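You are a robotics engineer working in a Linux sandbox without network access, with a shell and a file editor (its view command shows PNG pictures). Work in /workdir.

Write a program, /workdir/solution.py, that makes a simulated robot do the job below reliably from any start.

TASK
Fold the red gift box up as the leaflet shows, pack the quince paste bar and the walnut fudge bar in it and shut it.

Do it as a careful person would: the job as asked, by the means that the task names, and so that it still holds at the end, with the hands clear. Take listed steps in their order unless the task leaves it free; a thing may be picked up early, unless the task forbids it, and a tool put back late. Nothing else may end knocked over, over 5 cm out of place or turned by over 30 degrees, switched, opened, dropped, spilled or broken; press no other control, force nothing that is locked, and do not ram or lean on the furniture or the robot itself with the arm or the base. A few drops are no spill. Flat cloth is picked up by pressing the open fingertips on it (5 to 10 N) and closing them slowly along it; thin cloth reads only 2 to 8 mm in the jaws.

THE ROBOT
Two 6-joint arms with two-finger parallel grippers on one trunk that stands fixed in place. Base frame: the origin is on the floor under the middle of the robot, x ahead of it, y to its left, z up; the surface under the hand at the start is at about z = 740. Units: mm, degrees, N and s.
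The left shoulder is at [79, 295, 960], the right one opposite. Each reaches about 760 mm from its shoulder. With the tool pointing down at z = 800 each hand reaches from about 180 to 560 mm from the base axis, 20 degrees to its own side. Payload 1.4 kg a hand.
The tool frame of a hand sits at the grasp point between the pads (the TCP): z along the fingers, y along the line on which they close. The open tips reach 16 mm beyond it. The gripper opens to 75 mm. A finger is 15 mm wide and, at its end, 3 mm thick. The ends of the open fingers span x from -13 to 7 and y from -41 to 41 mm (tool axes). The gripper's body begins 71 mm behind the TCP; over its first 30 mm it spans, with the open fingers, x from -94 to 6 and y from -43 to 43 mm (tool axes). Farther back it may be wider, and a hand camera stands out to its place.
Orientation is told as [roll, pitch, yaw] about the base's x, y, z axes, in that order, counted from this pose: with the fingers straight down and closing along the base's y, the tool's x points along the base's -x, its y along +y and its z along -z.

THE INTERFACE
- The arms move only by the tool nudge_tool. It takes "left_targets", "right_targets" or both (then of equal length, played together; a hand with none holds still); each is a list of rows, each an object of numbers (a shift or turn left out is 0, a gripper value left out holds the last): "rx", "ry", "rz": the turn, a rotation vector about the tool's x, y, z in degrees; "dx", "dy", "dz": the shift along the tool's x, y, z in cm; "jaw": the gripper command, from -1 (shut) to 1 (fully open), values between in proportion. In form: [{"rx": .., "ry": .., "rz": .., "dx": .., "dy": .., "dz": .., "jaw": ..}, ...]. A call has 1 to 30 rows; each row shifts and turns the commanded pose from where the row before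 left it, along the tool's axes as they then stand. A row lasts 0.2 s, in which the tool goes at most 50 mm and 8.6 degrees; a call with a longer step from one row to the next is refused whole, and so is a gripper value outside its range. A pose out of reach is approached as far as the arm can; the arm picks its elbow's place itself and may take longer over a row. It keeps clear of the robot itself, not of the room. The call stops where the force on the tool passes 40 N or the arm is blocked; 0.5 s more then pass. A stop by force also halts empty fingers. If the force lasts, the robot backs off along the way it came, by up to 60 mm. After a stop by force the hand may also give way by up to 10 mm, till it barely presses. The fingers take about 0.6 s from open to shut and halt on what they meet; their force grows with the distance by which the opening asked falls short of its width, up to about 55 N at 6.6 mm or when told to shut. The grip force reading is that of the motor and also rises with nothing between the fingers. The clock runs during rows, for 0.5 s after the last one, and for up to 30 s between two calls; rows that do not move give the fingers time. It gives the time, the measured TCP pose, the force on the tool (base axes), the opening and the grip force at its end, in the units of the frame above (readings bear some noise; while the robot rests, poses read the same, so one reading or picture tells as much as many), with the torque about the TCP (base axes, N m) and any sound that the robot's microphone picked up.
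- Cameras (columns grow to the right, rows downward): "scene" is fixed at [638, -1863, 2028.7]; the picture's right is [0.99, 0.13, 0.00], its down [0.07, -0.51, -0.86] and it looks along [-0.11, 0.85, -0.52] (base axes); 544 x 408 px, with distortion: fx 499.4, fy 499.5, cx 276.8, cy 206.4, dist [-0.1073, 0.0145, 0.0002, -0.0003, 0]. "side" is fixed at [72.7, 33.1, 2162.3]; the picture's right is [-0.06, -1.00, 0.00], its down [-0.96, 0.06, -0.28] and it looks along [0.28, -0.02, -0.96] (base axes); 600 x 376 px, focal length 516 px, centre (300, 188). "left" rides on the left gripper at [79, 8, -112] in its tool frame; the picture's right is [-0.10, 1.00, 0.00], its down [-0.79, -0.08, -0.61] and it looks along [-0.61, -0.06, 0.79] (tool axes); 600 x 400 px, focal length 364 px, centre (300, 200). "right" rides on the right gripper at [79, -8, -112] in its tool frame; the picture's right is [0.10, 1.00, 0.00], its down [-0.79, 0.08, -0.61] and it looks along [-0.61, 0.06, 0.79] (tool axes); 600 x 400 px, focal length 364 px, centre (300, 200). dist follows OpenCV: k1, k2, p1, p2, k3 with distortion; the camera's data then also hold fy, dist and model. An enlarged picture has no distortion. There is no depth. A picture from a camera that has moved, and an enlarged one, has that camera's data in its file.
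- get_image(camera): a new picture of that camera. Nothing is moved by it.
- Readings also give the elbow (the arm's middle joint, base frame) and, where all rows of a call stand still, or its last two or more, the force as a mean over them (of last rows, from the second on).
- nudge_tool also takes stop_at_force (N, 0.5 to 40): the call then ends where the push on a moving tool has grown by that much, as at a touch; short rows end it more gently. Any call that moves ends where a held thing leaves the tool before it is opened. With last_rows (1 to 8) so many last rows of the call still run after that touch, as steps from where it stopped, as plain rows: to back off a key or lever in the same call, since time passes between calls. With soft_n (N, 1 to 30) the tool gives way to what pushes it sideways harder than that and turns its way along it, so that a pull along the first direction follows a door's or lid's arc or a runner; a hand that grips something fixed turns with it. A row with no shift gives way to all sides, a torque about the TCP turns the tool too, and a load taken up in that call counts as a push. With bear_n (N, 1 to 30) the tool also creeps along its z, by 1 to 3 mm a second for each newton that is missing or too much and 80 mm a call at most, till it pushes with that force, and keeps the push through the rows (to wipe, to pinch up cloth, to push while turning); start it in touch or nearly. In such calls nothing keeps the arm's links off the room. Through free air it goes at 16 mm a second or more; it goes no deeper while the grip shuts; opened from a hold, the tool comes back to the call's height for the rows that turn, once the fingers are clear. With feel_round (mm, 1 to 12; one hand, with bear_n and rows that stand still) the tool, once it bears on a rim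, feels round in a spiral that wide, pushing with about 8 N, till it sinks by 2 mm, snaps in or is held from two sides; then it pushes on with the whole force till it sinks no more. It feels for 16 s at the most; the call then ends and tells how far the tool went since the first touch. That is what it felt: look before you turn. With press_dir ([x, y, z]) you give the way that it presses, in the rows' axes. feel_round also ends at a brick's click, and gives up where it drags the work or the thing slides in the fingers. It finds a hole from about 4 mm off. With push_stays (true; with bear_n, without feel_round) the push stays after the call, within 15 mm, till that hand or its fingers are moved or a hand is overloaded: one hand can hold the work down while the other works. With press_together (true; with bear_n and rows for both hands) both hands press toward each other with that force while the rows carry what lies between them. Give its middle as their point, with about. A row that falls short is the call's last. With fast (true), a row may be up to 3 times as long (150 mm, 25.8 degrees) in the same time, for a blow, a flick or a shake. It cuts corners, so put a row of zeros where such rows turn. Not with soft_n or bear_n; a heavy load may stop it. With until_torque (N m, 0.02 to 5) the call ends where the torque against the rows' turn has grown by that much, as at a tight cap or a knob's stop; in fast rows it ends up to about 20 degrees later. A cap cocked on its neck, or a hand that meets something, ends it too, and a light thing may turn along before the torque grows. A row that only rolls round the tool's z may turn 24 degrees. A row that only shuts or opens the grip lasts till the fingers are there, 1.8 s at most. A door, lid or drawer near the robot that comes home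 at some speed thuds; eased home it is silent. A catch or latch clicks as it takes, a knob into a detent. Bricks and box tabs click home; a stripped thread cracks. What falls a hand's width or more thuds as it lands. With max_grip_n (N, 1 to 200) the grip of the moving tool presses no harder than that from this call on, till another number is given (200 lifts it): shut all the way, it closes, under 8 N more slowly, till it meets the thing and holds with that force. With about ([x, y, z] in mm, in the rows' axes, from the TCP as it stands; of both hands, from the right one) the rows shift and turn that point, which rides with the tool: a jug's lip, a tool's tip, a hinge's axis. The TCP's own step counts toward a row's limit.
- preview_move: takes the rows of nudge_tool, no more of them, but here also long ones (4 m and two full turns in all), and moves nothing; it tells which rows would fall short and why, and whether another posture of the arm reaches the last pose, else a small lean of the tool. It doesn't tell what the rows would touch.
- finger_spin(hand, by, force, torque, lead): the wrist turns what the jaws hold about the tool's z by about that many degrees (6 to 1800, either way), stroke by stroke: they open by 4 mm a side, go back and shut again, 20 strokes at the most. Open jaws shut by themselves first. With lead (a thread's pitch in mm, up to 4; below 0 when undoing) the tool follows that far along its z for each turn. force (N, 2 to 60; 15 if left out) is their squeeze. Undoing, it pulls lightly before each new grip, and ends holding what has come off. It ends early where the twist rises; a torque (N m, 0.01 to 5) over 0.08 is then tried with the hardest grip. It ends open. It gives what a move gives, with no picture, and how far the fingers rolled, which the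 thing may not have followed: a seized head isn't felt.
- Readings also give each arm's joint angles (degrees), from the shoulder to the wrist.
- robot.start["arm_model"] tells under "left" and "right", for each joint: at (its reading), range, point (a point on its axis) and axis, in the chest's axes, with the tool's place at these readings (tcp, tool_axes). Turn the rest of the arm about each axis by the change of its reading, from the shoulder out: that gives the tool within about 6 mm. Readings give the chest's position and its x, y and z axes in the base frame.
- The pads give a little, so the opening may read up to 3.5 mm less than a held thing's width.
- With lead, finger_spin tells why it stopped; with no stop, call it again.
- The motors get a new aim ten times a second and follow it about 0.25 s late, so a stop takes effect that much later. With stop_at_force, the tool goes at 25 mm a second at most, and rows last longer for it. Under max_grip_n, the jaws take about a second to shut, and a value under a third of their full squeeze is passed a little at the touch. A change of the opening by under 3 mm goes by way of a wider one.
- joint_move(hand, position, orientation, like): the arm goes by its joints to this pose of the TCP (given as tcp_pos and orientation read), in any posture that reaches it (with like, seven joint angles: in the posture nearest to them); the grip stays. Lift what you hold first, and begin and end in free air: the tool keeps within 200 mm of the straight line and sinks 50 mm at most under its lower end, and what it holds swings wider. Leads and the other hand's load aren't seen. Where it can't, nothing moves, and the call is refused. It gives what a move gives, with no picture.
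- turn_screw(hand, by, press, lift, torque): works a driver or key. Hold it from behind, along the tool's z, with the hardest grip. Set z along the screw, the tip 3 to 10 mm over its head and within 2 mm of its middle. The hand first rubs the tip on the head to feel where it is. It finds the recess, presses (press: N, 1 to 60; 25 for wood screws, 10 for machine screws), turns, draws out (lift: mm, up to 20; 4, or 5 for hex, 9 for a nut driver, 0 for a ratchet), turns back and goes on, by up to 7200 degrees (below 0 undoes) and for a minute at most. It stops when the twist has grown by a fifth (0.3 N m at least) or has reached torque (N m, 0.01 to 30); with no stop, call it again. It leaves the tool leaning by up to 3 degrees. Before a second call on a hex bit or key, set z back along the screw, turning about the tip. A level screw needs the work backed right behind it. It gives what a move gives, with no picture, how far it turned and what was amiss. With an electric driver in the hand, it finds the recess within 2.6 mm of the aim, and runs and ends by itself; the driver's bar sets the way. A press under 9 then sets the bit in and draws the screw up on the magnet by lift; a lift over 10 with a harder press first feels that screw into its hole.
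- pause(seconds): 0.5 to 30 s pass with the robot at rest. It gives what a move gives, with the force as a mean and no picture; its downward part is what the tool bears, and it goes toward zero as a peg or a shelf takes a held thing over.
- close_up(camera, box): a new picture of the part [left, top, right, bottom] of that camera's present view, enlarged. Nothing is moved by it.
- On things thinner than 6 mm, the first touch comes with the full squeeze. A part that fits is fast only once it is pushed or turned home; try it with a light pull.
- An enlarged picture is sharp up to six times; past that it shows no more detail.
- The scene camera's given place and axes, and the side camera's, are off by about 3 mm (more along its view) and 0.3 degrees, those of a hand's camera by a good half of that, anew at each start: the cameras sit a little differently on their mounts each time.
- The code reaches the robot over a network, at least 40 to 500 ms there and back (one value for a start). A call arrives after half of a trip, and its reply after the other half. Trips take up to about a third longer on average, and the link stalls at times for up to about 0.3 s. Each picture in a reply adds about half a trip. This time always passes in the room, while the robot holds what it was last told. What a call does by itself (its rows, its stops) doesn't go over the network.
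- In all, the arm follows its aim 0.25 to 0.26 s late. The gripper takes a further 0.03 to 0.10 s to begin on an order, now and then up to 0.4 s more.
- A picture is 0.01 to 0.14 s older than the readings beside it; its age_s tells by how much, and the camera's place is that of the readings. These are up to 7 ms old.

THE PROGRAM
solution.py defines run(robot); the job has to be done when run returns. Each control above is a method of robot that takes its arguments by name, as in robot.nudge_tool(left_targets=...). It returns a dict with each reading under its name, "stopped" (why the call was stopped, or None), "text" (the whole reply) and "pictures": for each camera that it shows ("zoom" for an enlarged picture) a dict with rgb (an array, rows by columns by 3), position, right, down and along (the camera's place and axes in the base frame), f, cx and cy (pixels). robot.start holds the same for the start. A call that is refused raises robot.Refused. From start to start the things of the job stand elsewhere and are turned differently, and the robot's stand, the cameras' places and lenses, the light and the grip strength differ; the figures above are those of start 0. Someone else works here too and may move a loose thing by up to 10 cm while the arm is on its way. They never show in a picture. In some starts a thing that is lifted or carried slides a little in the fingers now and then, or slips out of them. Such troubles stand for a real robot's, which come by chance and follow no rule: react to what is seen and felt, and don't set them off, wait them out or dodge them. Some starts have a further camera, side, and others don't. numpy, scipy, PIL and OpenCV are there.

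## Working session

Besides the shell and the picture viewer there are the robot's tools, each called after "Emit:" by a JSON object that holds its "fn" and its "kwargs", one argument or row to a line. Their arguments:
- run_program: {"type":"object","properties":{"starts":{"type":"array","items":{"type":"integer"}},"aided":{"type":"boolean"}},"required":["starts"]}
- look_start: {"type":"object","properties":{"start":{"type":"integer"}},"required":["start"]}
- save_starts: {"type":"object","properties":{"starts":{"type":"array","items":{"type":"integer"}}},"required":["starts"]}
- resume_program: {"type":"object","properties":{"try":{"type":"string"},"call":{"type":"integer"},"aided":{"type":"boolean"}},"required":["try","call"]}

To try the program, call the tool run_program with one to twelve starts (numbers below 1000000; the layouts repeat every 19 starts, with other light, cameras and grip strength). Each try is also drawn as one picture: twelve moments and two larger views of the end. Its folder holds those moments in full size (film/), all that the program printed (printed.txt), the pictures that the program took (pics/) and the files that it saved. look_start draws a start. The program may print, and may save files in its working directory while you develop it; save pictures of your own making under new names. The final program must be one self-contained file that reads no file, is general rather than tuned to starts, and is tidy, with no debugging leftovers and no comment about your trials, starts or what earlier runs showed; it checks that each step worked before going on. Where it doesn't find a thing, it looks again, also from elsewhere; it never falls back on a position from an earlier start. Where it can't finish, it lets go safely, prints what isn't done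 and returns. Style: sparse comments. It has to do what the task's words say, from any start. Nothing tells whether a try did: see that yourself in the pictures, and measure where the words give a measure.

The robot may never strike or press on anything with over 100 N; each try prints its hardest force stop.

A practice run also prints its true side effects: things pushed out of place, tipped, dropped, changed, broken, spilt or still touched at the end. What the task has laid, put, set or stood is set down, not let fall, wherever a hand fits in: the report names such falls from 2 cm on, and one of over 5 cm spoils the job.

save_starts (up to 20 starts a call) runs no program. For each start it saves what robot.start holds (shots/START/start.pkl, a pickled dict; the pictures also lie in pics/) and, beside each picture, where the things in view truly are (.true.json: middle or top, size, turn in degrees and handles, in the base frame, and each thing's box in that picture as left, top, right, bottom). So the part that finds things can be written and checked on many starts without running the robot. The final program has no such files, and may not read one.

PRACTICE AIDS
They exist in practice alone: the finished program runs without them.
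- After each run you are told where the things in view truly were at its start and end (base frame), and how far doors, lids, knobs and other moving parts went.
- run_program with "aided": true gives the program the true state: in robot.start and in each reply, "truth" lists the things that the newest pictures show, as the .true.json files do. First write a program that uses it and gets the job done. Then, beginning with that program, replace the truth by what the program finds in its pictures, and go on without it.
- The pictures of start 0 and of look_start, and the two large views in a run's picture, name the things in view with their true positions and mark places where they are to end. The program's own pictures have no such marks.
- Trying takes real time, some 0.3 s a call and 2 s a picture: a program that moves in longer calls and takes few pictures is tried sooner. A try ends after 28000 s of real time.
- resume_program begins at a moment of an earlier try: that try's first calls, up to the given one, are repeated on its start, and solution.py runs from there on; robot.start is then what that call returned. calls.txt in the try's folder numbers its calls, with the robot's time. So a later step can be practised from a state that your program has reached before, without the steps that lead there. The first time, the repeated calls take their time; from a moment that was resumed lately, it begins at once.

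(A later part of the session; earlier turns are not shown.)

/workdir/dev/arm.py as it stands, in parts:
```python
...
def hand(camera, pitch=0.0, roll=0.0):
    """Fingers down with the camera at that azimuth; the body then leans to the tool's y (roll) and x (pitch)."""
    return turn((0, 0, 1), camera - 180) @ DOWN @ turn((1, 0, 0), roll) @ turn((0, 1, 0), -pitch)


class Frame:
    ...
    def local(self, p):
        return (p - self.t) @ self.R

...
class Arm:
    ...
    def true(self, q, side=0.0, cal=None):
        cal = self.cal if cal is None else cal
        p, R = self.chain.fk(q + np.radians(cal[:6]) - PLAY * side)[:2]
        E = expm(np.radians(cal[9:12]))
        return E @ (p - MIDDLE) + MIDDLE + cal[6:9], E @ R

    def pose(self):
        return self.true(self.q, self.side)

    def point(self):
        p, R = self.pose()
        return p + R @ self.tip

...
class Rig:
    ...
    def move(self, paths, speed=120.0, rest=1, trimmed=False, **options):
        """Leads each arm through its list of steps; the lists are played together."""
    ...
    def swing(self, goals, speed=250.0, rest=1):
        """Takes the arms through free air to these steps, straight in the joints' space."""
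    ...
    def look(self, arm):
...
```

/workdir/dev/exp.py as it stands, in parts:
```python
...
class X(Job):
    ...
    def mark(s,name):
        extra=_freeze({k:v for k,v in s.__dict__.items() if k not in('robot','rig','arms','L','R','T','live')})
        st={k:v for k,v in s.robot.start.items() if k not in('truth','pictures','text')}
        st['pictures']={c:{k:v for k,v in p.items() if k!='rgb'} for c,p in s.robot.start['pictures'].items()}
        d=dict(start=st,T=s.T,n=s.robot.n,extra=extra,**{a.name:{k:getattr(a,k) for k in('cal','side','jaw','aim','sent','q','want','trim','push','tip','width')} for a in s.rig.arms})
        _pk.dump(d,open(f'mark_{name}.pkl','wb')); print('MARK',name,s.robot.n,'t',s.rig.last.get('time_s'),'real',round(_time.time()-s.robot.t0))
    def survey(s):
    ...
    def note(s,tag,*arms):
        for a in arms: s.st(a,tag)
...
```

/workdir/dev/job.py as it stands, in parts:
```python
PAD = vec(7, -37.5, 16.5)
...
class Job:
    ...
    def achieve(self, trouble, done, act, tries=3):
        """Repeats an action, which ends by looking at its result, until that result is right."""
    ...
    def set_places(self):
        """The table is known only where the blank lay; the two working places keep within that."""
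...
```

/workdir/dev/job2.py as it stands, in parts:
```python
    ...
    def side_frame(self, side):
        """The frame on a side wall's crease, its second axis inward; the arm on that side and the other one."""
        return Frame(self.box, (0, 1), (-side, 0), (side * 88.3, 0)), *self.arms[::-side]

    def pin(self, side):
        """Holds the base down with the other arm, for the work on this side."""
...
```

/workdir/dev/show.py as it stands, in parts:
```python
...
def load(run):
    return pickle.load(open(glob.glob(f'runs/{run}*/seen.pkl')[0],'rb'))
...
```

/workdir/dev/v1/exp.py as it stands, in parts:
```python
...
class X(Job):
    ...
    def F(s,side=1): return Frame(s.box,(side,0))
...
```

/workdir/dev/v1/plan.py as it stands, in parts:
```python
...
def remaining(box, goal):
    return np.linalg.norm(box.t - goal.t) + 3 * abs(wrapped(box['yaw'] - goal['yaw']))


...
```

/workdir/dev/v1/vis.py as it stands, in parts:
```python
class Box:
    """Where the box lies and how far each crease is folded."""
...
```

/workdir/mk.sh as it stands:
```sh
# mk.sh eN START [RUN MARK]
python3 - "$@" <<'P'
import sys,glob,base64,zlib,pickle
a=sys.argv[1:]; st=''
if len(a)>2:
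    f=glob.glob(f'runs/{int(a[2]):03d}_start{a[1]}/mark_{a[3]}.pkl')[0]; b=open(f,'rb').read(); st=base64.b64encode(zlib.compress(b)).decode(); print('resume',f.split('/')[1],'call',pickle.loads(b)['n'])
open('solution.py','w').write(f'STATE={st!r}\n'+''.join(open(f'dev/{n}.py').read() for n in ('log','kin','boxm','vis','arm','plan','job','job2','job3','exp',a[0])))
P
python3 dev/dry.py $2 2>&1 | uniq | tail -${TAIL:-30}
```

Emit:
{"fn": "resume_program", "kwargs": {
  "try": "080_start25",
  "call": 116,
  "aided": true
}}

```text
start 25: the program ran to its end; ended at 281 s after 1 calls; force stops 2, the hardest at 48 N; side effects: gift box back is still touched; gift box lid is still touched; picture: runs/081_start25/film.png
truly, at the start (base frame, mm): red gift box middle [448.0, 165.0, 741.0], turned -122.0 degrees; quince paste bar middle [643.0, 390.0, 749.0], turned -72.0 degrees; red gift box inside top [451.0, 163.0, 743.0], turned -122.0 degrees; walnut fudge bar middle [502.0, -162.0, 749.0], turned 150.0 degrees; red gift box front wall middle [374.0, 210.0, 741.0], turned to 0.0 degrees (shut 90.0, open 0.0); red gift box left front ear middle [432.0, 302.0, 741.0], turned to -0.0 degrees (shut 90.0, open 0.0); red gift box right front ear middle [318.0, 117.0, 741.0], turned to -0.0 degrees (shut 90.0, open 0.0); red gift box left outer wall middle [511.0, 268.0, 741.0], turned to -0.0 degrees (shut 90.0, open 0.0); red gift box right outer wall middle [384.0, 62.0, 741.0], turned to -0.0 degrees (shut 90.0, open 0.0); red gift box left wall top middle [530.0, 299.0, 741.0], turned to 0.0 degrees (shut 90.0, open 0.0); red gift box right wall top middle [365.0, 31.0, 741.0], turned to 0.0 degrees (shut 90.0, open 0.0); red gift box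 left inner wall middle [548.0, 329.0, 741.0], turned to 0.0 degrees (shut 90.0, open 0.0); red gift box back wall middle [521.0, 120.0, 741.0], turned to -0.0 degrees (shut 90.0, open 0.0); red gift box right inner wall middle [347.0, 1.0, 741.0], turned to 0.0 degrees (shut 90.0, open 0.0); red gift box left back ear middle [577.0, 213.0, 741.0], turned to 0.0 degrees (shut 90.0, open 0.0); red gift box right back ear middle [463.0, 28.0, 741.0], turned to 0.0 degrees (shut 90.0, open 0.0)
truly, at the end (base frame, mm): red gift box middle [430.0, 25.0, 755.0], turned -168.0 degrees; quince paste bar middle [643.0, 390.0, 749.0], turned -72.0 degrees; red gift box inside top [431.0, 20.0, 756.0], turned -168.0 degrees; walnut fudge bar middle [490.0, -422.0, 749.0], turned 165.0 degrees; red gift box back wall middle [444.0, -46.0, 768.0], turned to 68.0 degrees (shut 90.0, open 0.0); red gift box right back ear middle [338.0, -69.0, 765.0], turned to -7.9 degrees (shut 90.0, open 0.0); red gift box lid middle [455.0, -96.0, 836.0], turned to -1.3 degrees (shut 90.0, open 0.0); red gift box right outer wall middle [311.0, 0.0, 755.0], turned to 0.1 degrees (shut 90.0, open 0.0); red gift box right lid wing middle [356.0, -116.0, 836.0], turned to 0.7 degrees (shut 90.0, open 0.0); red gift box left back ear middle [551.0, -26.0, 765.0], turned to -8.0 degrees (shut 90.0, open 0.0); red gift box front wall middle [414.0, 104.0, 783.0], turned to 13.6 degrees (shut 90.0, open 0.0); red gift box right wall top middle [276.0, -7.0, 755.0], turned to -0.0 degrees (shut 90.0, open 0.0); red gift box left outer wall middle [548.0, 49.0, 755.0], turned to 0.0 degrees (shut 90.0, open 0.0); red gift box left lid wing middle [553.0, -75.0, 836.0], turned to 0.2 degrees (shut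 90.0, open 0.0); red gift box right front ear middle [307.0, 81.0, 783.0], turned to 0.1 degrees (shut 90.0, open 0.0); red gift box tuck flap middle [465.0, -145.0, 900.0], turned to -1.2 degrees (shut 90.0, open 0.0)
truly, parts that move: red gift box front wall turns from 90 (shut) to 0 (open) degrees: 0 at the start, 0 to 36 on the way, 13.6 at the end; red gift box left front ear turns from 90 (shut) to 0 (open) degrees: -0 at the start, -0 to 0.1 on the way, 0 at the end; red gift box right front ear turns from 90 (shut) to 0 (open) degrees: -0 at the start, -0 to 0.2 on the way, 0.1 at the end; red gift box left outer wall turns from 90 (shut) to 0 (open) degrees: -0 at the start, -0 to 3.6 on the way, 0 at the end; red gift box right outer wall turns from 90 (shut) to 0 (open) degrees: -0 at the start, -0 to 4 on the way, 0.1 at the end; red gift box left wall top turns from 90 (shut) to 0 (open) degrees: 0 at the start, 0 to 0.4 on the way, 0.3 at the end; red gift box right wall top turns from 90 (shut) to 0 (open) degrees: 0 at the start, 0 to 0 on the way, -0 at the end; red gift box left inner wall turns from 90 (shut) to 0 (open) degrees: 0 at the start, 0 to 0 on the way, 0 at the end
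== NOT DONE left hand out of reach, approached as far as the arm can: row 8 (row 8: joint 4 at its end (1 is at the shoulder); short by 12.0 mm and 6.0 degrees)
real time 3.5 calls 117
```

```bash
cd /workdir; head -c 1500 runs/081_start25/calls.txt; echo; sed -n 1,75p runs/080_start25/calls.txt | cut -c1-150; sed -n 1,45p runs/080_start25/printed.txt | cut -c1-190
```

```text
1 1.0 s joint_move
2 2.0 s joint_move
3 4.1 s nudge_tool
4 4.2 s get_image
5 8.5 s nudge_tool
6 8.5 s get_image
7 13.2 s nudge_tool
8 13.3 s get_image
9 17.9 s nudge_tool
10 17.9 s get_image
11 21.2 s nudge_tool
12 21.3 s get_image
13 25.2 s nudge_tool
14 25.2 s get_image
15 27.6 s nudge_tool
16 31.1 s nudge_tool
17 31.1 s get_image
18 35.7 s nudge_tool
19 35.8 s get_image
20 40.9 s nudge_tool
21 40.9 s get_image
22 45.6 s nudge_tool
23 45.7 s get_image
24 49.0 s nudge_tool
25 49.0 s get_image
26 52.8 s nudge_tool
27 52.9 s get_image
28 56.5 s nudge_tool
29 62.8 s nudge_tool
30 62.8 s get_image
31 64.4 s nudge_tool
32 65.8 s nudge_tool
33 68.8 s nudge_tool
34 73.1 s nudge_tool
35 75.9 s nudge_tool
36 76.0 s get_image
37 78.3 s nudge_tool
38 81.6 s nudge_tool
39 83.7 s nudge_tool
40 89.6 s nudge_tool
41 91.4 s nudge_tool
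42 93.9 s nudge_tool
43 94.0 s get_image
44 94.2 s get_image
45 97.3 s nudge_tool
46 99.9 s nudge_tool
47 104.2 s nudge_tool
48 106.0 s nudge_tool
49 110.9 s nudge_tool
50 110.9 s get_image
51 116.9 s nudge_tool
52 119.1 s nudge_tool
53 122.5 s nudge_tool
54 125.0 s nudge_tool
55 130.2 s nudge_tool
56 134.8 s nudge_tool
57 138.7 s nudge_tool
58 139.9 s nudge_tool
59 140.9 s nudge_tool
60 141.9 s nudge_tool
61 143.0 s nudge_tool
62 143.9 s nudge_tool
63 149.5 s pause
64 150.8 s nudge_tool
65 155.0 s nudge_tool
66 157.4 s nudge_tool
67 159.1 s nudge_tool
68 162.7 s nudge_tool
69 162.8 s get_image
70 163.0 s get_image
71 166.1 s nudge_tool
72 167.9 s nudge_tool
7
1 1.0 s joint_move
2 2.0 s joint_move
3 4.1 s nudge_tool
4 4.2 s get_image
5 8.5 s nudge_tool
6 8.6 s get_image
7 13.3 s nudge_tool
8 13.4 s get_image
9 17.9 s nudge_tool
10 18.0 s get_image
11 21.3 s nudge_tool
12 21.4 s get_image
13 25.3 s nudge_tool
14 25.4 s get_image
15 27.8 s nudge_tool
16 31.2 s nudge_tool
17 31.3 s get_image
18 35.9 s nudge_tool
19 36.0 s get_image
20 41.0 s nudge_tool
21 41.1 s get_image
22 45.9 s nudge_tool
23 46.0 s get_image
24 49.2 s nudge_tool
25 49.3 s get_image
26 53.1 s nudge_tool
27 53.2 s get_image
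28 56.8 s nudge_tool
29 63.1 s nudge_tool
30 63.2 s get_image
31 64.8 s nudge_tool
32 66.2 s nudge_tool
33 69.3 s nudge_tool
34 73.6 s nudge_tool
35 76.4 s nudge_tool
36 76.5 s get_image
37 78.8 s nudge_tool
38 82.2 s nudge_tool
39 84.2 s nudge_tool
40 90.2 s nudge_tool
41 92.1 s nudge_tool
42 94.5 s nudge_tool
43 94.6 s get_image
44 94.8 s get_image
45 98.0 s nudge_tool
46 100.6 s nudge_tool
47 104.9 s nudge_tool
48 106.7 s nudge_tool
49 111.6 s nudge_tool
50 111.7 s get_image
51 117.7 s nudge_tool
52 119.9 s nudge_tool
53 123.4 s nudge_tool
54 125.8 s nudge_tool
55 131.1 s nudge_tool
56 135.7 s nudge_tool
57 139.6 s nudge_tool
58 140.8 s nudge_tool
59 141.8 s nudge_tool
60 142.8 s nudge_tool
61 143.9 s nudge_tool
62 144.9 s nudge_tool
63 150.5 s pause
64 151.8 s nudge_tool
65 156.1 s nudge_tool
66 158.5 s nudge_tool
67 160.2 s nudge_tool
68 163.8 s nudge_tool
69 163.9 s get_image
70 164.1 s get_image
71 167.2 s nudge_tool
72 169.1 s nudge_tool
73 172.1 s nudge_tool
74 173.5 s nudge_tool
75 178.2 s nudge_tool
cal {'x': np.float64(445.61885775240995), 'y': np.float64(168.97084344423615), 'yaw': np.float64(-121.09458313386531), 'front': 0.0, 'fearL': -0.0, 'fearR': -0.0, 'outerL': -0.0, 'outerR': -
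cal {'x': np.float64(447.9998574487042), 'y': np.float64(164.99975597112453), 'yaw': np.float64(-121.95206441677922), 'front': 0.0, 'fearL': -0.0, 'fearR': -0.0, 'outerL': -0.0, 'outerR': -0
MARK cal 28 t 56.8 real 82
bar walnut fudge bar [502.0, -162.0, 749.0] 150.0
over bar r 31 tip (250 220 31) err (-1 -1 1) F (-1 1 2) w75.2 |  box 448,165,741 -122 0
gripped r 33 tip (249 219 8) err (-1 0 2) F (2 -1 4) w51.5 |  box 448,165,741 -122 0
down r 34 tip (474 347 9) err (-3 2 1) F (0 0 2) w51.5 |  box 448,165,741 -122 0
bar walnut fudge bar [491.0, -422.0, 749.0] 165.0
MARK room 37 t 78.8 real 114
slide l 39 tip (-145 -66 -1) err (-2 0 -2) F (1 -1 7) w0.2 |  box 448,165,741 -122 0
slide r 39 tip (115 125 0) err (0 3 -3) F (2 0 6) w0.0 |  box 448,165,741 -122 0
slide l 40 tip (-139 -55 5) err (9 4 -8) F (-5 1 4) w0.2 |  box 434,37,742 -168 0
slide r 40 tip (95 121 -1) err (26 2 -2) F (-6 -1 2) w0.0 |  box 434,37,742 -168 0
slide l 41 tip (-151 -53 79) err (-2 0 1) F (0 0 -2) w0.2 |  box 428,38,742 -166 0
slide r 41 tip (135 136 83) err (0 -4 -3) F (2 0 -1) w0.0 |  box 428,38,742 -166 0
see 44  box 428,38,742 -166 0
MARK S 44 t 94.5 real 146
hold l 46 tip (32 -73 -1) err (-2 1 0) F (2 -4 28) w0.0 |  box 428,38,742 -166 0
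scoop up r 47 tip (32 272 51) err (-2 0 1) F (2 9 -2) w75.1 | back=6 lid=9 tuck=4 box 428,38,742 -166 0
scoop r 48 tip (32 294 25) err (-2 0 1) F (3 0 1) w75.1 | tuck=1.1 box 428,38,742 -166 0
under r 49 tip (31 261 35) err (-1 -3 0) F (4 -1 1) w75.1 | front=4 outerR=0.5 back=4 lid=4 tuck=1.4 box 428,38,745 -166 3
whole r 51 tip (34 165 237) err (-3 4 -1) F (1 0 -4) w75.1 | front=36 outerL=4 outerR=4 back=12 lid=10 tuck=2.4 box 426,48,773 -166 36
hold l 54 tip (24 -10 1) err (5 -5 -1) F (4 -7 23) w0.0 | front=13 outerL=0.7 outerR=0.7 back=13 lid=11 tuck=3 box 427,38,741 -166 0
curl top r 55 tip (33 14 212) err (-4 5 -1) F (5 4 -3) w75.1 | front=13 outerL=0.7 outerR=0.7 back=93 lid=10 tuck=4 box 427,38,741 -166 0
curl off r 56 tip (30 171 28) err (-1 0 -1) F (4 -3 2) w0.0 | front=13 outerL=0.7 outerR=0.7 back=43 lid=0.8 tuck=1.4 box 427,38,741 -166 0
pushed 135 r 57 tip (28 19 33) err (-9 -4 6) F (8 5 8) w0.0 | front=13 back=136 bearL=-2.8 bearR=-2.8 lid=-2.9 box 427,38,741 -166 0
pushed 139 r 58 tip (28 17 30) err (-8 -8 2) F (8 7 13) w0.0 | front=13 back=140 bearL=-10 bearR=-10 lid=-8 box 427,38,741 -166 0
pushed 141 r 59 tip (28 16 28) err (-9 -8 3) F (5 7 14) w0.0 | front=13 back=142 bearL=-15 bearR=-15 lid=-10 box 427,38,741 -166 0
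pushed 143 r 60 tip (28 15 27) err (-9 -7 4) F (8 9 17) w0.0 | front=13 back=143 bearL=-18 bearR=-18 lid=-11 box 427,38,741 -166 0
pushed 145 r 61 tip (28 15 26) err (-9 -6 6) F (6 8 18) w0.0 | front=13 back=145 bearL=-23 bearR=-23 lid=-14 box 427,38,741 -166 0
held 145 r 63 tip (27 14 26) err (-8 -6 6) F (5 8 15) w0.0 | front=13 back=146 bearL=-26 bearR=-26 lid=-14 box 427,38,741 -166 0
back off r 66 tip (21 141 82) err (-2 -1 3) F (0 0 -2) w0.0 | front=13 back=85 bearL=-12 bearR=-12 tuck=-1.3 box 427,38,741 -166 0
see 70 front=13 back=85 bearR=-12 tuck=-1.3 box 427,38,741 -166 0
MARK back 70 t 163.8 real 285
hold r 74 tip (36 26 -2) err (-1 -1 1) F (1 0 19) w0.0 | front=13 back=75 bearL=-12 bearR=-12 box 427,38,741 -166 0
pushed 135 l 75 tip (29 -15 36) err (-9 1 3) F (5 -7 8) w0.0 | front=139 fearL=-7 fearR=-7 back=74 bearL=-12 bearR=-12 box 427,38,741 -166 0
pushed 142 l 76 tip (29 -12 31) err (-9 4 1) F (4 -9 14) w0.0 | front=145 fearL=-22 fearR=-22 back=74 bearL=-12 bearR=-12 box 427,38,741 -166 0
pushed 144 l 77 tip (29 -11 28) err (-9 3 3) F (5 -8 15) w0.0 | front=148 fearL=-31 fearR=-31 back=74 bearL=-12 bearR=-12 box 427,38,741 -166 0
held 145 l 79 tip (30 -10 28) err (-9 2 4) F (3 -7 11) w0.0 | front=150 fearL=-39 fearR=-39 back=74 bearL=-12 bearR=-12 box 428,38,741 -166 0
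front off l 83 tip (22 -141 84) err (-2 1 1) F (0 0 -3) w0.0 | front=88 fearL=-20 fearR=-20 back=74 bearR=-12 tuck=-1.3 box 427,38,741 -166 0
see 86 front=88 fearL=-20 fearR=-20 back=74 bearR=-12 tuck=-1.3 box 427,38,741 -166 0
MARK walls 86 t 200.6 real 337
gripped r 88 tip (44 -56 48) err (1 -1 0) F (2 1 3) w2.3 | front=90 fearL=-20 fearR=-20 back=74 bearL=-12 bearR=-12 box 427,38,741 -166 0
turned r 89 tip (42 -55 49) err (1 3 -1) F (-3 1 2) w2.3 | front=90 fearL=-20 fearR=-20 back=74 bearL=-12 bearR=-12 box 424,-1,742 -89 0
see 93 fearL=-20 fearR=-20 bearL=-12 tuck=-1.2 box 424,-1,741 -89 0
```

View /workdir/runs/081_start25/film.png

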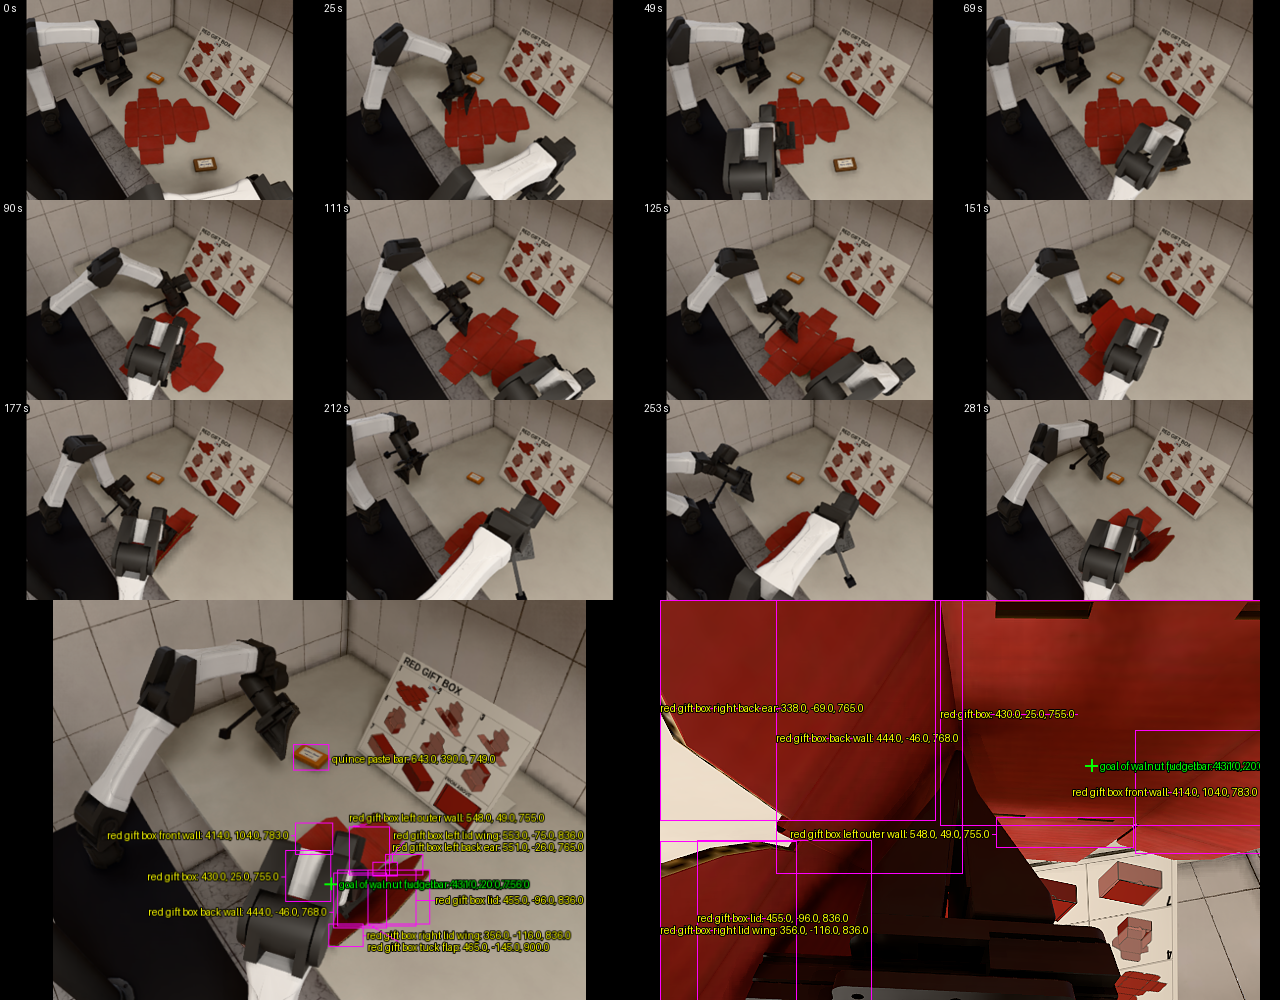

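```bash
cd /workdir; python3 - <<'P'
import json,glob
for s in range(19):
    T={}
    for f in glob.glob(f'shots/{s}/pics/*.true.json'):
        d=json.load(open(f)); d=d if isinstance(d,list) else d.get('things',d)
        for t in d:
            if t['name']=='red gift box' or 'bar' in t['name'] or 'leaf' in t['name']: T[t['name'][:6]]=(t['centre'][:2],t['yaw'])
    print(s,T)
P
cat dev/dry.py; for f in runs/07[5-9]*/printed.txt runs/080*/printed.txt; do echo $f $(grep -E "^(scoop up|MARK (back|outer))" $f | awk '{ if ($1=="MARK") printf "|%s ",$2; else printf "%s%s%s%s ", $3,$10,$11,$12}'); done
```

```text
0 {'red gi': ([435.0, 115.0], 162.0), 'quince': ([457.0, 444.0], -89.0), 'walnut': ([436.0, -278.0], -136.0)}
1 {'red gi': ([463.0, 174.0], -92.0), 'quince': ([502.0, 528.0], -118.0), 'walnut': ([557.0, -298.0], 82.0)}
2 {'red gi': ([497.0, 45.0], -157.0), 'quince': ([515.0, 239.0], -14.0), 'walnut': ([487.0, -376.0], 42.0)}
3 {'red gi': ([427.0, -131.0], -100.0), 'quince': ([458.0, 297.0], 46.0), 'walnut': ([523.0, -435.0], -40.0)}
4 {'red gi': ([434.0, -36.0], -34.0), 'quince': ([452.0, 294.0], -84.0), 'walnut': ([475.0, -403.0], -110.0)}
5 {'red gi': ([426.0, 27.0], -126.0), 'quince': ([376.0, 271.0], 133.0), 'walnut': ([431.0, -426.0], 148.0)}
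6 {'red gi': ([447.0, 165.0], -122.0), 'quince': ([642.0, 391.0], -72.0), 'walnut': ([502.0, -162.0], 150.0)}
7 {'red gi': ([501.0, 67.0], 128.0), 'quince': ([561.0, 396.0], -19.0), 'walnut': ([568.0, -261.0], 50.0)}
8 {'red gi': ([459.0, -5.0], 138.0), 'quince': ([347.0, 443.0], 88.0), 'walnut': ([284.0, -345.0], 162.0)}
9 {'red gi': ([361.0, 122.0], -64.0), 'quince': ([380.0, 521.0], 173.0), 'walnut': ([328.0, -154.0], -80.0)}
10 {'red gi': ([448.0, 83.0], -67.0), 'quince': ([451.0, 516.0], -7.0), 'walnut': ([390.0, -251.0], -54.0)}
11 {'red gi': ([420.0, 75.0], -59.0), 'quince': ([486.0, 343.0], -61.0), 'walnut': ([338.0, -223.0], 87.0)}
12 {'red gi': ([442.0, 135.0], -96.0), 'quince': ([611.0, 311.0], 65.0), 'walnut': ([532.0, -299.0], 38.0)}
13 {'red gi': ([404.0, 202.0], -60.0), 'quince': ([453.0, 518.0], 40.0), 'walnut': ([361.0, -182.0], 0.0)}
14 {'red gi': ([474.0, 206.0], -67.0), 'quince': ([515.0, 434.0], -116.0), 'walnut': ([407.0, -271.0], 98.0)}
15 {'red gi': ([425.0, 115.0], -116.0), 'quince': ([482.0, 429.0], 139.0), 'walnut': ([601.0, -161.0], 143.0)}
16 {'red gi': ([363.0, -12.0], -96.0), 'quince': ([473.0, 336.0], -87.0), 'walnut': ([471.0, -267.0], 3.0)}
17 {'red gi': ([458.0, -45.0], -49.0), 'quince': ([435.0, 341.0], -130.0), 'walnut': ([392.0, -300.0], -36.0)}
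18 {'red gi': ([345.0, 61.0], -65.0), 'quince': ([288.0, 321.0], -3.0), 'walnut': ([330.0, -336.0], 119.0)}
"""dry run of solution.py against a kinematic stand-in: prints reach warnings and clearances"""
import pickle,sys,numpy as np,builtins,os
ns={}; exec(open('solution.py').read(),ns); exec(open('dev/geo.py').read(),ns)
st=pickle.load(open(f'shots/{sys.argv[1]}/start.pkl','rb'))
import json,glob
st['truth']=[t for f in glob.glob(f'shots/{sys.argv[1]}/pics/*.true.json') for t in json.load(open(f))['things']]
def where():
    import traceback
    return '/'.join(f'{f.name}:{f.lineno}' if i==0 else f.name for i,f in enumerate([f for f in traceback.extract_stack() if f.filename=='<string>' and f.name not in('g','play','<lambda>','achieve','move')][::-1][:2]))
class Fake:
    class Refused(Exception): pass
    def __init__(s):
        s.start=st; s.r={k:v for k,v in st.items() if k not in('pictures','truth')}; s.r['text']='heard: click, click'; s.t=0
        s.ch={h:ns['Chain'](st['arm_model'][h],np.array(st['chest position'])) for h in ('left','right')}
        s.pose={h:(np.array(st[h+'_tcp_pos']),ns['from_rpy'](st[h+'_orientation'])) for h in s.ch}; s.q={h:s.ch[h].q0 for h in s.ch}
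        s.arms={h:ns['Arm'](h,st) for h in s.ch}
        if ns['STATE']:
            import base64,zlib
            d=pickle.loads(zlib.decompress(base64.b64decode(ns['STATE'])))
            for h in s.ch: s.q[h]=d[h]['aim']; s.put(h,*d[h]['sent']); s.arms[h].cal=d[h]['cal']
    def put(s,h,p,R):
        s.pose[h]=p,R; s.q[h]=s.ch[h].ik(p,R,s.q[h])[0]; q=np.degrees(s.q[h])
        s.r.update({h+'_tcp_pos':list(p),h+'_orientation':list(ns['to_rpy'](R)),h+'_joint angles':list(np.insert(q,2,0))})
    def joint_move(s,hand,position,orientation,**k):
        s.put(hand,np.array(position),ns['from_rpy'](orientation)); return dict(s.r)
    def nudge_tool(s,left_targets=None,right_targets=None,**k):
        m=1e9; worst={}; s.bar={25:1,200:0}.get(k.get('max_grip_n'),getattr(s,'bar',0))
        for i in range(len(left_targets or right_targets)):
            for h,rows in (('left',left_targets),('right',right_targets)):
                if rows:
                    r=rows[i];p,R=s.pose[h]; s.r[h+'_width']=max(rows[i]['jaw']*37.5+37.5,51 if s.bar else 2.7); s.put(h,p+R@np.array([r.get(k,0) for k in('dx','dy','dz')])*10,R@ns['expm'](np.radians([r.get(k,0) for k in('rx','ry','rz')])))
            for h,rows in (('left',left_targets),('right',right_targets)):
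                if rows and 'JOB' in ns:
                    p,R=s.arms[h].true(s.q[h]); P,Lb=ns['cloud'](ns['Step'](p,R,tip=(0,0,0)),rows[i]['jaw'])
                    B=s.arms[h].balls(s.q[h])[-7:]; P=np.vstack([P[::2]]+[b[:3]+b[3]*ns['SPH'][::2] for b in B]); Lb=np.r_[Lb[::2],['arm']*(7*60)]
                    keep=(Lb!='tip')&(P[:,2]<1000); P,Lb=P[keep],Lb[keep]
                    if len(P) and not np.any(ns['JOB'].arms[h=='right'].push):
                      for name,(Rp,t) in ns['JOB'].box.panels().items():
                        near=abs((P-t)@Rp[:,2])<8
                        if near.any():
                            d=ns['panel_dist'](P[near],name,Rp,t)[0]; j=d.argmin()
                            if d[j]<4 and i>1: worst.setdefault((h[0],name,str(Lb[near][j])),i)
            a,b=[s.arms[h].balls(s.q[h]) for h in s.ch]; a[15:,3]+=12; b[15:,3]+=12; a[:15,3]-=4; b[:15,3]-=4
            m=min(m,(np.linalg.norm(a[:,None,:3]-b[None,:,:3],axis=2)-a[:,None,3]-b[None,:,3]).min()); s.t+=.2
        s.t+=.7
        if worst and os.environ.get('HIT'): builtins.print('call',ns['JOB'].robot.n,where(),'touch',' '.join('/'.join(k)+'@%d'%i for k,i in worst.items()))
        if m<14: builtins.print('ARMS CLOSE',where(),round(m),np.round(s.pose['left'][0]),np.round(s.pose['right'][0]))
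        return dict(s.r)
    def get_image(s,camera,**k): s.t+=.3; return dict(stopped=None,pictures={camera:st['pictures'][camera]})
    def close_up(s,camera,**k): s.t+=.3; return dict(stopped=None,pictures={'zoom':st['pictures'][camera]})
    def pause(s,seconds): s.t+=seconds; return dict(s.r)
ns['print']=lambda *a: builtins.print(*a) if (len(sys.argv)>2 or str(a[0]).startswith(('REACH','==','Starting'))) else None
ns['Arm'].pose=lambda s:s.true(s.aim)
ns["DRY"]=True; f=Fake(); os.chdir('/tmp'); ns['run'](f); print('sim time',f.t)
runs/075_start0/printed.txt r(-33-2) r(-32-1) r(-43-2) r(-43-2) r(-32-2) r(-43-2) r(-43-2) r(-43-3) r(-53-2) r(-53-1) r(-53-2) r(-63-1)
runs/075_start14/printed.txt l(01-2) l(01-2) l(01-2) l(01-3) l(02-3) l(02-4) l(11-1) l(11-2) l(01-2) l(11-2) l(11-2) l(11-2)
runs/076_start0/printed.txt r(-220) r(-210) |back l(-336-5) l(-182-5) l(-233-6) l(-272-7) l(-283-7) l(-273-6) l(-293-7) l(-314-6) l(-304-6) l(-314-6) l(-314-5) l(-314-6) l(-304-7) l(-305-6) l(-315-7) l(-304-6) l(-314-7) l(-305-7) l(-315-7) l(-315-6)
runs/077_start0/printed.txt l(-61-4)
runs/078_start0/printed.txt l(-284-4) l(-283-3) |outerL r(246-3) r(226-2) r(73-3) r(82-2) |outerR
runs/079_start0/printed.txt
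runs/080_start14/printed.txt l(1-11) |back l(-103-3) |outerL l(-399-5) l(-388-7) l(-367-6)
runs/080_start21/printed.txt
runs/080_start25/printed.txt r(-201) |back l(-318-6) l(-327-6) l(-327-5) l(-135-3) |outerL l(-3711-6) l(-3511-6) l(-3610-6) l(-3711-6) l(-3611-6) l(-3410-5)
runs/080_start26/printed.txt r(-300) |back l(-314-7) l(-335-7) l(-323-7) l(-153-4) |outerL l(-417-7) l(-387-8) l(-396-6) l(-407-5) l(-386-5) l(-387-6) l(-387-5)
runs/080_start27/printed.txt r(000) |back l(-196-4) |outerL l(-3912-5) l(-3710-5) l(-348-5) l(-338-5) l(-338-5) l(-349-5)
runs/080_start37/printed.txt
```

```bash
cd /workdir; cat > dev/e35.py <<'P'
class Y(X):
    def probe(self, side):
        self.pin(side); F, arm, _ = self.side_frame(side); x, radius, pitch = -5, 135.4, 25
        self.rig.swing({arm: F((-5, -146, 70), hand(180, 25, -8), jaw=1, tip=PAD)})
        self.rig.look(arm)
        def at(inward, height, roll, push=(0, 0, 0), speed=None):
            return F((x, inward - radius, height), hand(180, pitch, -roll), push, 1, PAD, speed)
        def engage(roll):
            return [at(-10, 10, roll), at(-10, -3, roll, (0, 0, -3), 35), at(2, -3, roll, (0, 4, -3), 20), at(3, -3, roll, (0, 7.5, -2)),
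                    at(3, -2, roll + 2, (0, 7.5, -0.5), 8)]
        for i,st in enumerate(engage(10)+[at(3, 3, 15, (0, 7.5, 0), 30),at(3, 9, 20, (0, 7.5, 0.5), 30), at(5, 20, 20, (0, 7.5, 0.3), 60), at(7, 30, 20, (0, 7.5, 0.2), 60), at(9, 41, 20, (0, 7.5, 0.1), 60), at(11, 52, 20, (0, 7.5, 0), 60)]):
            self.rig.move({arm:[st]},100,rest=0); p,R=arm.pose(); self.note('c%d %s roll %.1f'%(i,(F.local(arm.point())+(0,radius,0)).round(1),np.degrees(np.arcsin((F.R.T@R[:,2])[1]))),arm)
        self.rig.move({arm: [at(4, 28, 14, (0, 3, 0), 60), at(-10, 26, 12, speed=40)]}, 100)
        self.note('scoop', arm)
def go(robot):
    x=Y(robot); x.survey(); x.set_places(); x.first_place=Box(430,0,-90); x.far=900
    x.achieve('slide', lambda: remaining(x.box, x.first_place) < 45, x.place_blank, 5); x.mark('flat')
    x.probe(-1); x.probe(1)
P
sh mk.sh e35 25; sh mk.sh e35 26
```

```text
sim time 110.0000000000007
sim time 123.90000000000084
```

Emit:
{"fn": "run_program", "kwargs": {
  "starts": [25,26],
  "aided": true
}}

```text
start 25: the program ran to its end; ended at 119 s after 70 calls; force stops 0; side effects: gift box is still touched; picture: runs/082_start25/film.png
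truly, at the start (base frame, mm): red gift box middle [448.0, 165.0, 741.0], turned -122.0 degrees; quince paste bar middle [643.0, 390.0, 749.0], turned -72.0 degrees; red gift box inside top [451.0, 163.0, 743.0], turned -122.0 degrees; walnut fudge bar middle [502.0, -162.0, 749.0], turned 150.0 degrees; red gift box front wall middle [374.0, 210.0, 741.0], turned to 0.0 degrees (shut 90.0, open 0.0); red gift box left front ear middle [432.0, 302.0, 741.0], turned to -0.0 degrees (shut 90.0, open 0.0); red gift box right front ear middle [318.0, 117.0, 741.0], turned to -0.0 degrees (shut 90.0, open 0.0); red gift box left outer wall middle [511.0, 268.0, 741.0], turned to -0.0 degrees (shut 90.0, open 0.0); red gift box right outer wall middle [384.0, 62.0, 741.0], turned to -0.0 degrees (shut 90.0, open 0.0); red gift box left wall top middle [530.0, 299.0, 741.0], turned to 0.0 degrees (shut 90.0, open 0.0); red gift box right wall top middle [365.0, 31.0, 741.0], turned to 0.0 degrees (shut 90.0, open 0.0); red gift box left inner wall middle [548.0, 329.0, 741.0], turned to 0.0 degrees (shut 90.0, open 0.0); red gift box back wall middle [521.0, 120.0, 741.0], turned to -0.0 degrees (shut 90.0, open 0.0); red gift box right inner wall middle [347.0, 1.0, 741.0], turned to 0.0 degrees (shut 90.0, open 0.0); red gift box left back ear middle [577.0, 213.0, 741.0], turned to 0.0 degrees (shut 90.0, open 0.0); red gift box right back ear middle [463.0, 28.0, 741.0], turned to 0.0 degrees (shut 90.0, open 0.0)
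truly, at the end (base frame, mm): red gift box middle [424.0, 1.0, 741.0], turned -91.0 degrees; quince paste bar middle [643.0, 390.0, 749.0], turned -72.0 degrees; red gift box inside top [428.0, 1.0, 743.0], turned -91.0 degrees; walnut fudge bar middle [520.0, -193.0, 749.0], turned 160.0 degrees; red gift box right inner wall middle [419.0, -191.0, 746.0], turned to 0.9 degrees (shut 90.0, open 0.0); red gift box right wall top middle [420.0, -156.0, 742.0], turned to 5.4 degrees (shut 90.0, open 0.0); red gift box front wall middle [338.0, 3.0, 742.0], turned to 0.1 degrees (shut 90.0, open 0.0); red gift box left outer wall middle [427.0, 122.0, 742.0], turned to 0.1 degrees (shut 90.0, open 0.0); red gift box right outer wall middle [421.0, -120.0, 742.0], turned to 0.1 degrees (shut 90.0, open 0.0); red gift box left front ear middle [342.0, 112.0, 742.0], turned to 0.0 degrees (shut 90.0, open 0.0); red gift box back wall middle [511.0, -2.0, 741.0], turned to 0.0 degrees (shut 90.0, open 0.0); red gift box left wall top middle [428.0, 158.0, 742.0], turned to 4.0 degrees (shut 90.0, open 0.0); red gift box left back ear middle [512.0, 107.0, 742.0], turned to 0.0 degrees (shut 90.0, open 0.0); red gift box right front ear middle [336.0, -106.0, 742.0], turned to 0.0 degrees (shut 90.0, open 0.0); red gift box right back ear middle [506.0, -110.0, 742.0], turned to 0.0 degrees (shut 90.0, open 0.0); red gift box left inner wall middle [429.0, 193.0, 745.0], turned to 0.7 degrees (shut 90.0, open 0.0)
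truly, parts that move: red gift box front wall turns from 90 (shut) to 0 (open) degrees: 0 at the start, 0 to 0.1 on the way, 0.1 at the end; red gift box left front ear turns from 90 (shut) to 0 (open) degrees: -0 at the start, -0 to -0 on the way, 0 at the end; red gift box right front ear turns from 90 (shut) to 0 (open) degrees: -0 at the start, -0 to -0 on the way, 0 at the end; red gift box left outer wall turns from 90 (shut) to 0 (open) degrees: -0 at the start, -0 to 14.3 on the way, 0.1 at the end; red gift box right outer wall turns from 90 (shut) to 0 (open) degrees: -0 at the start, -0 to 8.3 on the way, 0.1 at the end; red gift box left wall top turns from 90 (shut) to 0 (open) degrees: 0 at the start, 0 to 17.3 on the way, 4 at the end; red gift box right wall top turns from 90 (shut) to 0 (open) degrees: 0 at the start, 0 to 22.1 on the way, 5.4 at the end; red gift box left inner wall turns from 90 (shut) to 0 (open) degrees: 0 at the start, 0 to 14.3 on the way, 0.7 at the end
 outerL=0.8 box 424,1,741 -91 0
c6 [-5.5  4.8  7.5] roll 18.5 l 47 tip (-219 -5 8) err (-2 0 1) F (-5 3 -2) w74.8 | outerL=2.7 topL=0.7 box 424,1,741 -91 0
c7 [-3.9  6.4 23.2] roll 18.8 l 48 tip (-217 -4 23) err (-1 -1 -3) F (-6 0 -1) w74.8 | outerL=2.7 topL=7 innerL=7 box 424,1,741 -91 0
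c8 [-4.2 11.5 34.6] roll 19.2 l 49 tip (-212 -4 35) err (-5 -1 -5) F (-8 -1 -1) w74.8 | outerL=2.0 topL=14 innerL=14 box 424,1,741 -91 0
c9 [-5.8 18.6 45.1] roll 19.8 l 50 tip (-205 -6 45) err (-10 1 -4) F (-4 0 -2) w74.8 | outerL=8 topL=17 innerL=14 box 424,1,741 -91 0
c10 [-7.5 26.1 55.8] roll 20.9 l 51 tip (-198 -7 56) err (-15 2 -4) F (-3 0 -2) w74.8 | outerL=14 topL=17 innerL=13 box 424,1,741 -91 0
scoop l 52 tip (-235 -6 23) err (1 1 3) F (0 0 2) w74.8 | topL=4 innerL=0.7 box 424,1,741 -91 0
pin l 56 tip (-35 -15 -2) err (0 2 1) F (-2 -5 26) w0.0 | topL=4 innerL=0.7 box 424,1,741 -91 0
c0 [-5.1 -7.1  6.7] roll 9.4 r 59 tip (231 -5 7) err (3 0 3) F (0 1 1) w74.5 | topL=4 innerL=0.7 box 424,1,741 -91 0
c1 [-8.  -7.9 -3.6] roll 9.5 r 60 tip (232 -8 -4) err (2 3 1) F (0 -2 12) w74.4 | topL=4 innerL=0.7 box 424,1,741 -91 0
c2 [-8.3  0.2 -3.4] roll 8.0 r 61 tip (223 -8 -3) err (-2 3 0) F (5 -5 5) w74.9 | topL=4 innerL=0.7 box 424,1,741 -91 0
c3 [-8.8  4.1 -3.1] roll 8.6 r 62 tip (220 -9 -3) err (1 4 0) F (7 -3 4) w74.9 | topL=4 innerL=0.7 box 424,1,741 -91 0
c4 [-9.4  5.7 -2.6] roll 10.8 r 63 tip (218 -9 -3) err (3 4 1) F (5 4 0) w74.9 | topL=4 innerL=0.7 box 424,1,741 -91 0
c5 [-9.1  6.  -0.4] roll 13.8 r 64 tip (218 -9 0) err (3 4 3) F (6 3 -2) w74.9 | outerR=0.9 topL=4 innerL=0.7 box 424,1,741 -91 0
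c6 [-9.6  6.2  7.7] roll 18.3 r 65 tip (217 -10 8) err (3 5 1) F (7 5 -2) w74.9 | outerR=2.6 topL=4 topR=2.0 innerL=0.7 innerR=1.7 box 424,1,741 -91 0
c7 [-7.9  7.5 22.2] roll 18.6 r 66 tip (216 -8 22) err (3 3 -2) F (7 0 -2) w74.9 | outerR=2.8 topL=4 topR=8 innerL=0.7 innerR=8 box 424,1,741 -91 0
c8 [-7.6 11.8 33.9] roll 19.0 r 67 tip (212 -8 34) err (5 3 -4) F (7 0 -1) w74.9 | outerR=2.8 topL=4 topR=13 innerL=0.7 innerR=13 box 424,1,741 -91 0
c9 [-7.5 17.4 45.6] roll 19.4 r 68 tip (206 -8 46) err (8 3 -5) F (6 0 -1) w74.9 | outerR=5 topL=4 topR=18 innerL=0.7 innerR=15 box 424,1,741 -91 0
c10 [-7.5 23.4 56.7] roll 19.9 r 69 tip (200 -7 57) err (12 2 -5) F (4 0 -1) w74.9 | outerR=8 topL=4 topR=22 innerL=0.7 innerR=15 box 424,1,741 -91 0
scoop r 70 tip (234 -7 25) err (0 2 1) F (-1 0 3) w74.6 | topL=4 topR=5 innerL=0.7 innerR=0.9 box 424,1,741 -91 0
real time 189.2 calls 70

start 26: the program ran to its end; ended at 82 s after 41 calls; force stops 0; side effects: gift box left front ear is still touched; gift box left side is still touched; picture: runs/082_start26/film.png
truly, at the start (base frame, mm): red gift box middle [501.0, 67.0, 741.0], turned 128.0 degrees; quince paste bar middle [561.0, 396.0, 749.0], turned -19.0 degrees; red gift box inside top [498.0, 65.0, 743.0], turned 128.0 degrees; walnut fudge bar middle [568.0, -261.0, 749.0], turned 50.0 degrees; red gift box right inner wall middle [383.0, 219.0, 741.0], turned to 0.0 degrees (shut 90.0, open 0.0); red gift box tuck flap middle [302.0, -88.0, 741.0], turned to -0.0 degrees (shut 90.0, open 0.0); red gift box left lid wing middle [428.0, -118.0, 741.0], turned to 0.0 degrees (shut 90.0, open 0.0); red gift box right wall top middle [404.0, 191.0, 741.0], turned to 0.0 degrees (shut 90.0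, open 0.0)
truly, at the end (base frame, mm): red gift box middle [216.0, -140.0, 89.0], turned 8.0 degrees; quince paste bar middle [561.0, 396.0, 749.0], turned -19.0 degrees; walnut fudge bar middle [568.0, -261.0, 749.0], turned 50.0 degrees
truly, parts that move: red gift box right inner wall turns from 90 (shut) to 0 (open) degrees: 0 at the start, 0 to 0 on the way, 0 at the end; red gift box tuck flap turns from 90 (shut) to 0 (open) degrees: -0 at the start, -0 to -0 on the way, -0 at the end; red gift box left lid wing turns from 90 (shut) to 0 (open) degrees: 0 at the start, 0 to 0 on the way, 0 at the end; red gift box right wall top turns from 90 (shut) to 0 (open) degrees: 0 at the start, 0 to 0 on the way, 0 at the end; red gift box right outer wall turns from 90 (shut) to 0 (open) degrees: -0 at the start, -0.9 to -0 on the way, -0.9 at the end; red gift box right front ear turns from 90 (shut) to 0 (open) degrees: -0 at the start, -0 to -0 on the way, 0 at the end; red gift box right back ear turns from 90 (shut) to 0 (open) degrees: 0 at the start, 0 to 0 on the way, 0 at the end; red gift box right lid wing turns from 90 (shut) to 0 (open) degrees: -0 at the start, -0 to -0 on the way, -0 at the end
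cal {'x': np.float64(490.56866413924644), 'y': np.float64(71.4662225816392), 'yaw': np.float64(128.7299582692281), 'innerR': 0.0, 'tuck': -0.0, 'wingL': 0.0, 'topR': 0.0} ([501.0, 67.0, 741.0], 128.0, 0) [2.4 1.1 0.9 1.3 0.7 1.  2.8 1.3 1.2 1.5 1.  1.2] [[-1.01, 0.76, 0.56, 3.19, -1.64, -0.02, 5.01, 2.39, 2.44, 0.16, -1.05, -0.17, 1.04, -1.58, -1.78, -0.27, -0.07, 0.01], [0.45, 1.78, -0.01, -0.64, -0.94, -0.69, -3.35, -3.1, 10.67, -0.1, -1.63, 0.07, 2.55, 0.33, -2.72, -0.22, -0.08, -0.08]]
cal {'x': np.float64(500.9886138871431), 'y': np.float64(67.00060497528635), 'yaw': np.float64(128.02382372506895), 'innerR': 0.0, 'tuck': -0.0, 'wingL': 0.0, 'topR': 0.0} [2.4 1.1 0.9 1.3 0.7 1.  2.8 1.3 1.2 1.5 1.  1.2] [[-0.69, 0.76, 0.54, 3.2, -1.64, -0.02, 16.12, 0.91, 2.37, 0.16, -1.04, -0.55, 1.02, -1.58, -1.72, -0.27, -0.07, 0.01], [-0.32, 1.78, -0.02, -0.64, -0.94, -0.69, 2.1, -1.88, 10.53, -0.13, -1.62, 0.13, 2.54, 0.34, -2.69, -0.22, -0.08, -0.08]]
slide l 30 tip (0 -119 2) err (0 -2 -5) F (2 2 7) w0.0 |  box 501,67,741 128 0
slide r 30 tip (-86 227 -1) err (-2 1 -2) F (0 1 8) w0.1 |  box 501,67,741 128 0
slide l 31 tip (2 -111 -1) err (15 5 -2) F (-6 -1 3) w0.0 | outerR=-0.9 box 355,-3,742 156 1
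slide r 31 tip (-215 116 -1) err (-74 -75 -2) F (5 6 20) w0.1 | outerR=-0.9 box 355,-3,742 156 1
slide l 32 tip (212 201 82) err (2 -2 -2) F (-1 0 -1) w0.0 |  box 199,-122,100 11 152 heard: thud
slide r 32 tip (395 -132 79) err (3 3 1) F (-3 0 -2) w0.1 |  box 199,-122,100 11 152 heard: thud
see 35  box 216,-139,89 8 156
Starting over: the blank cannot be reached
== NOT DONE the right hand cannot reach [ 108. -291.  959.] miss 0 q [ -53.  -63.  140.  106.   61. -115.] low 257
real time 123.2 calls 41
```

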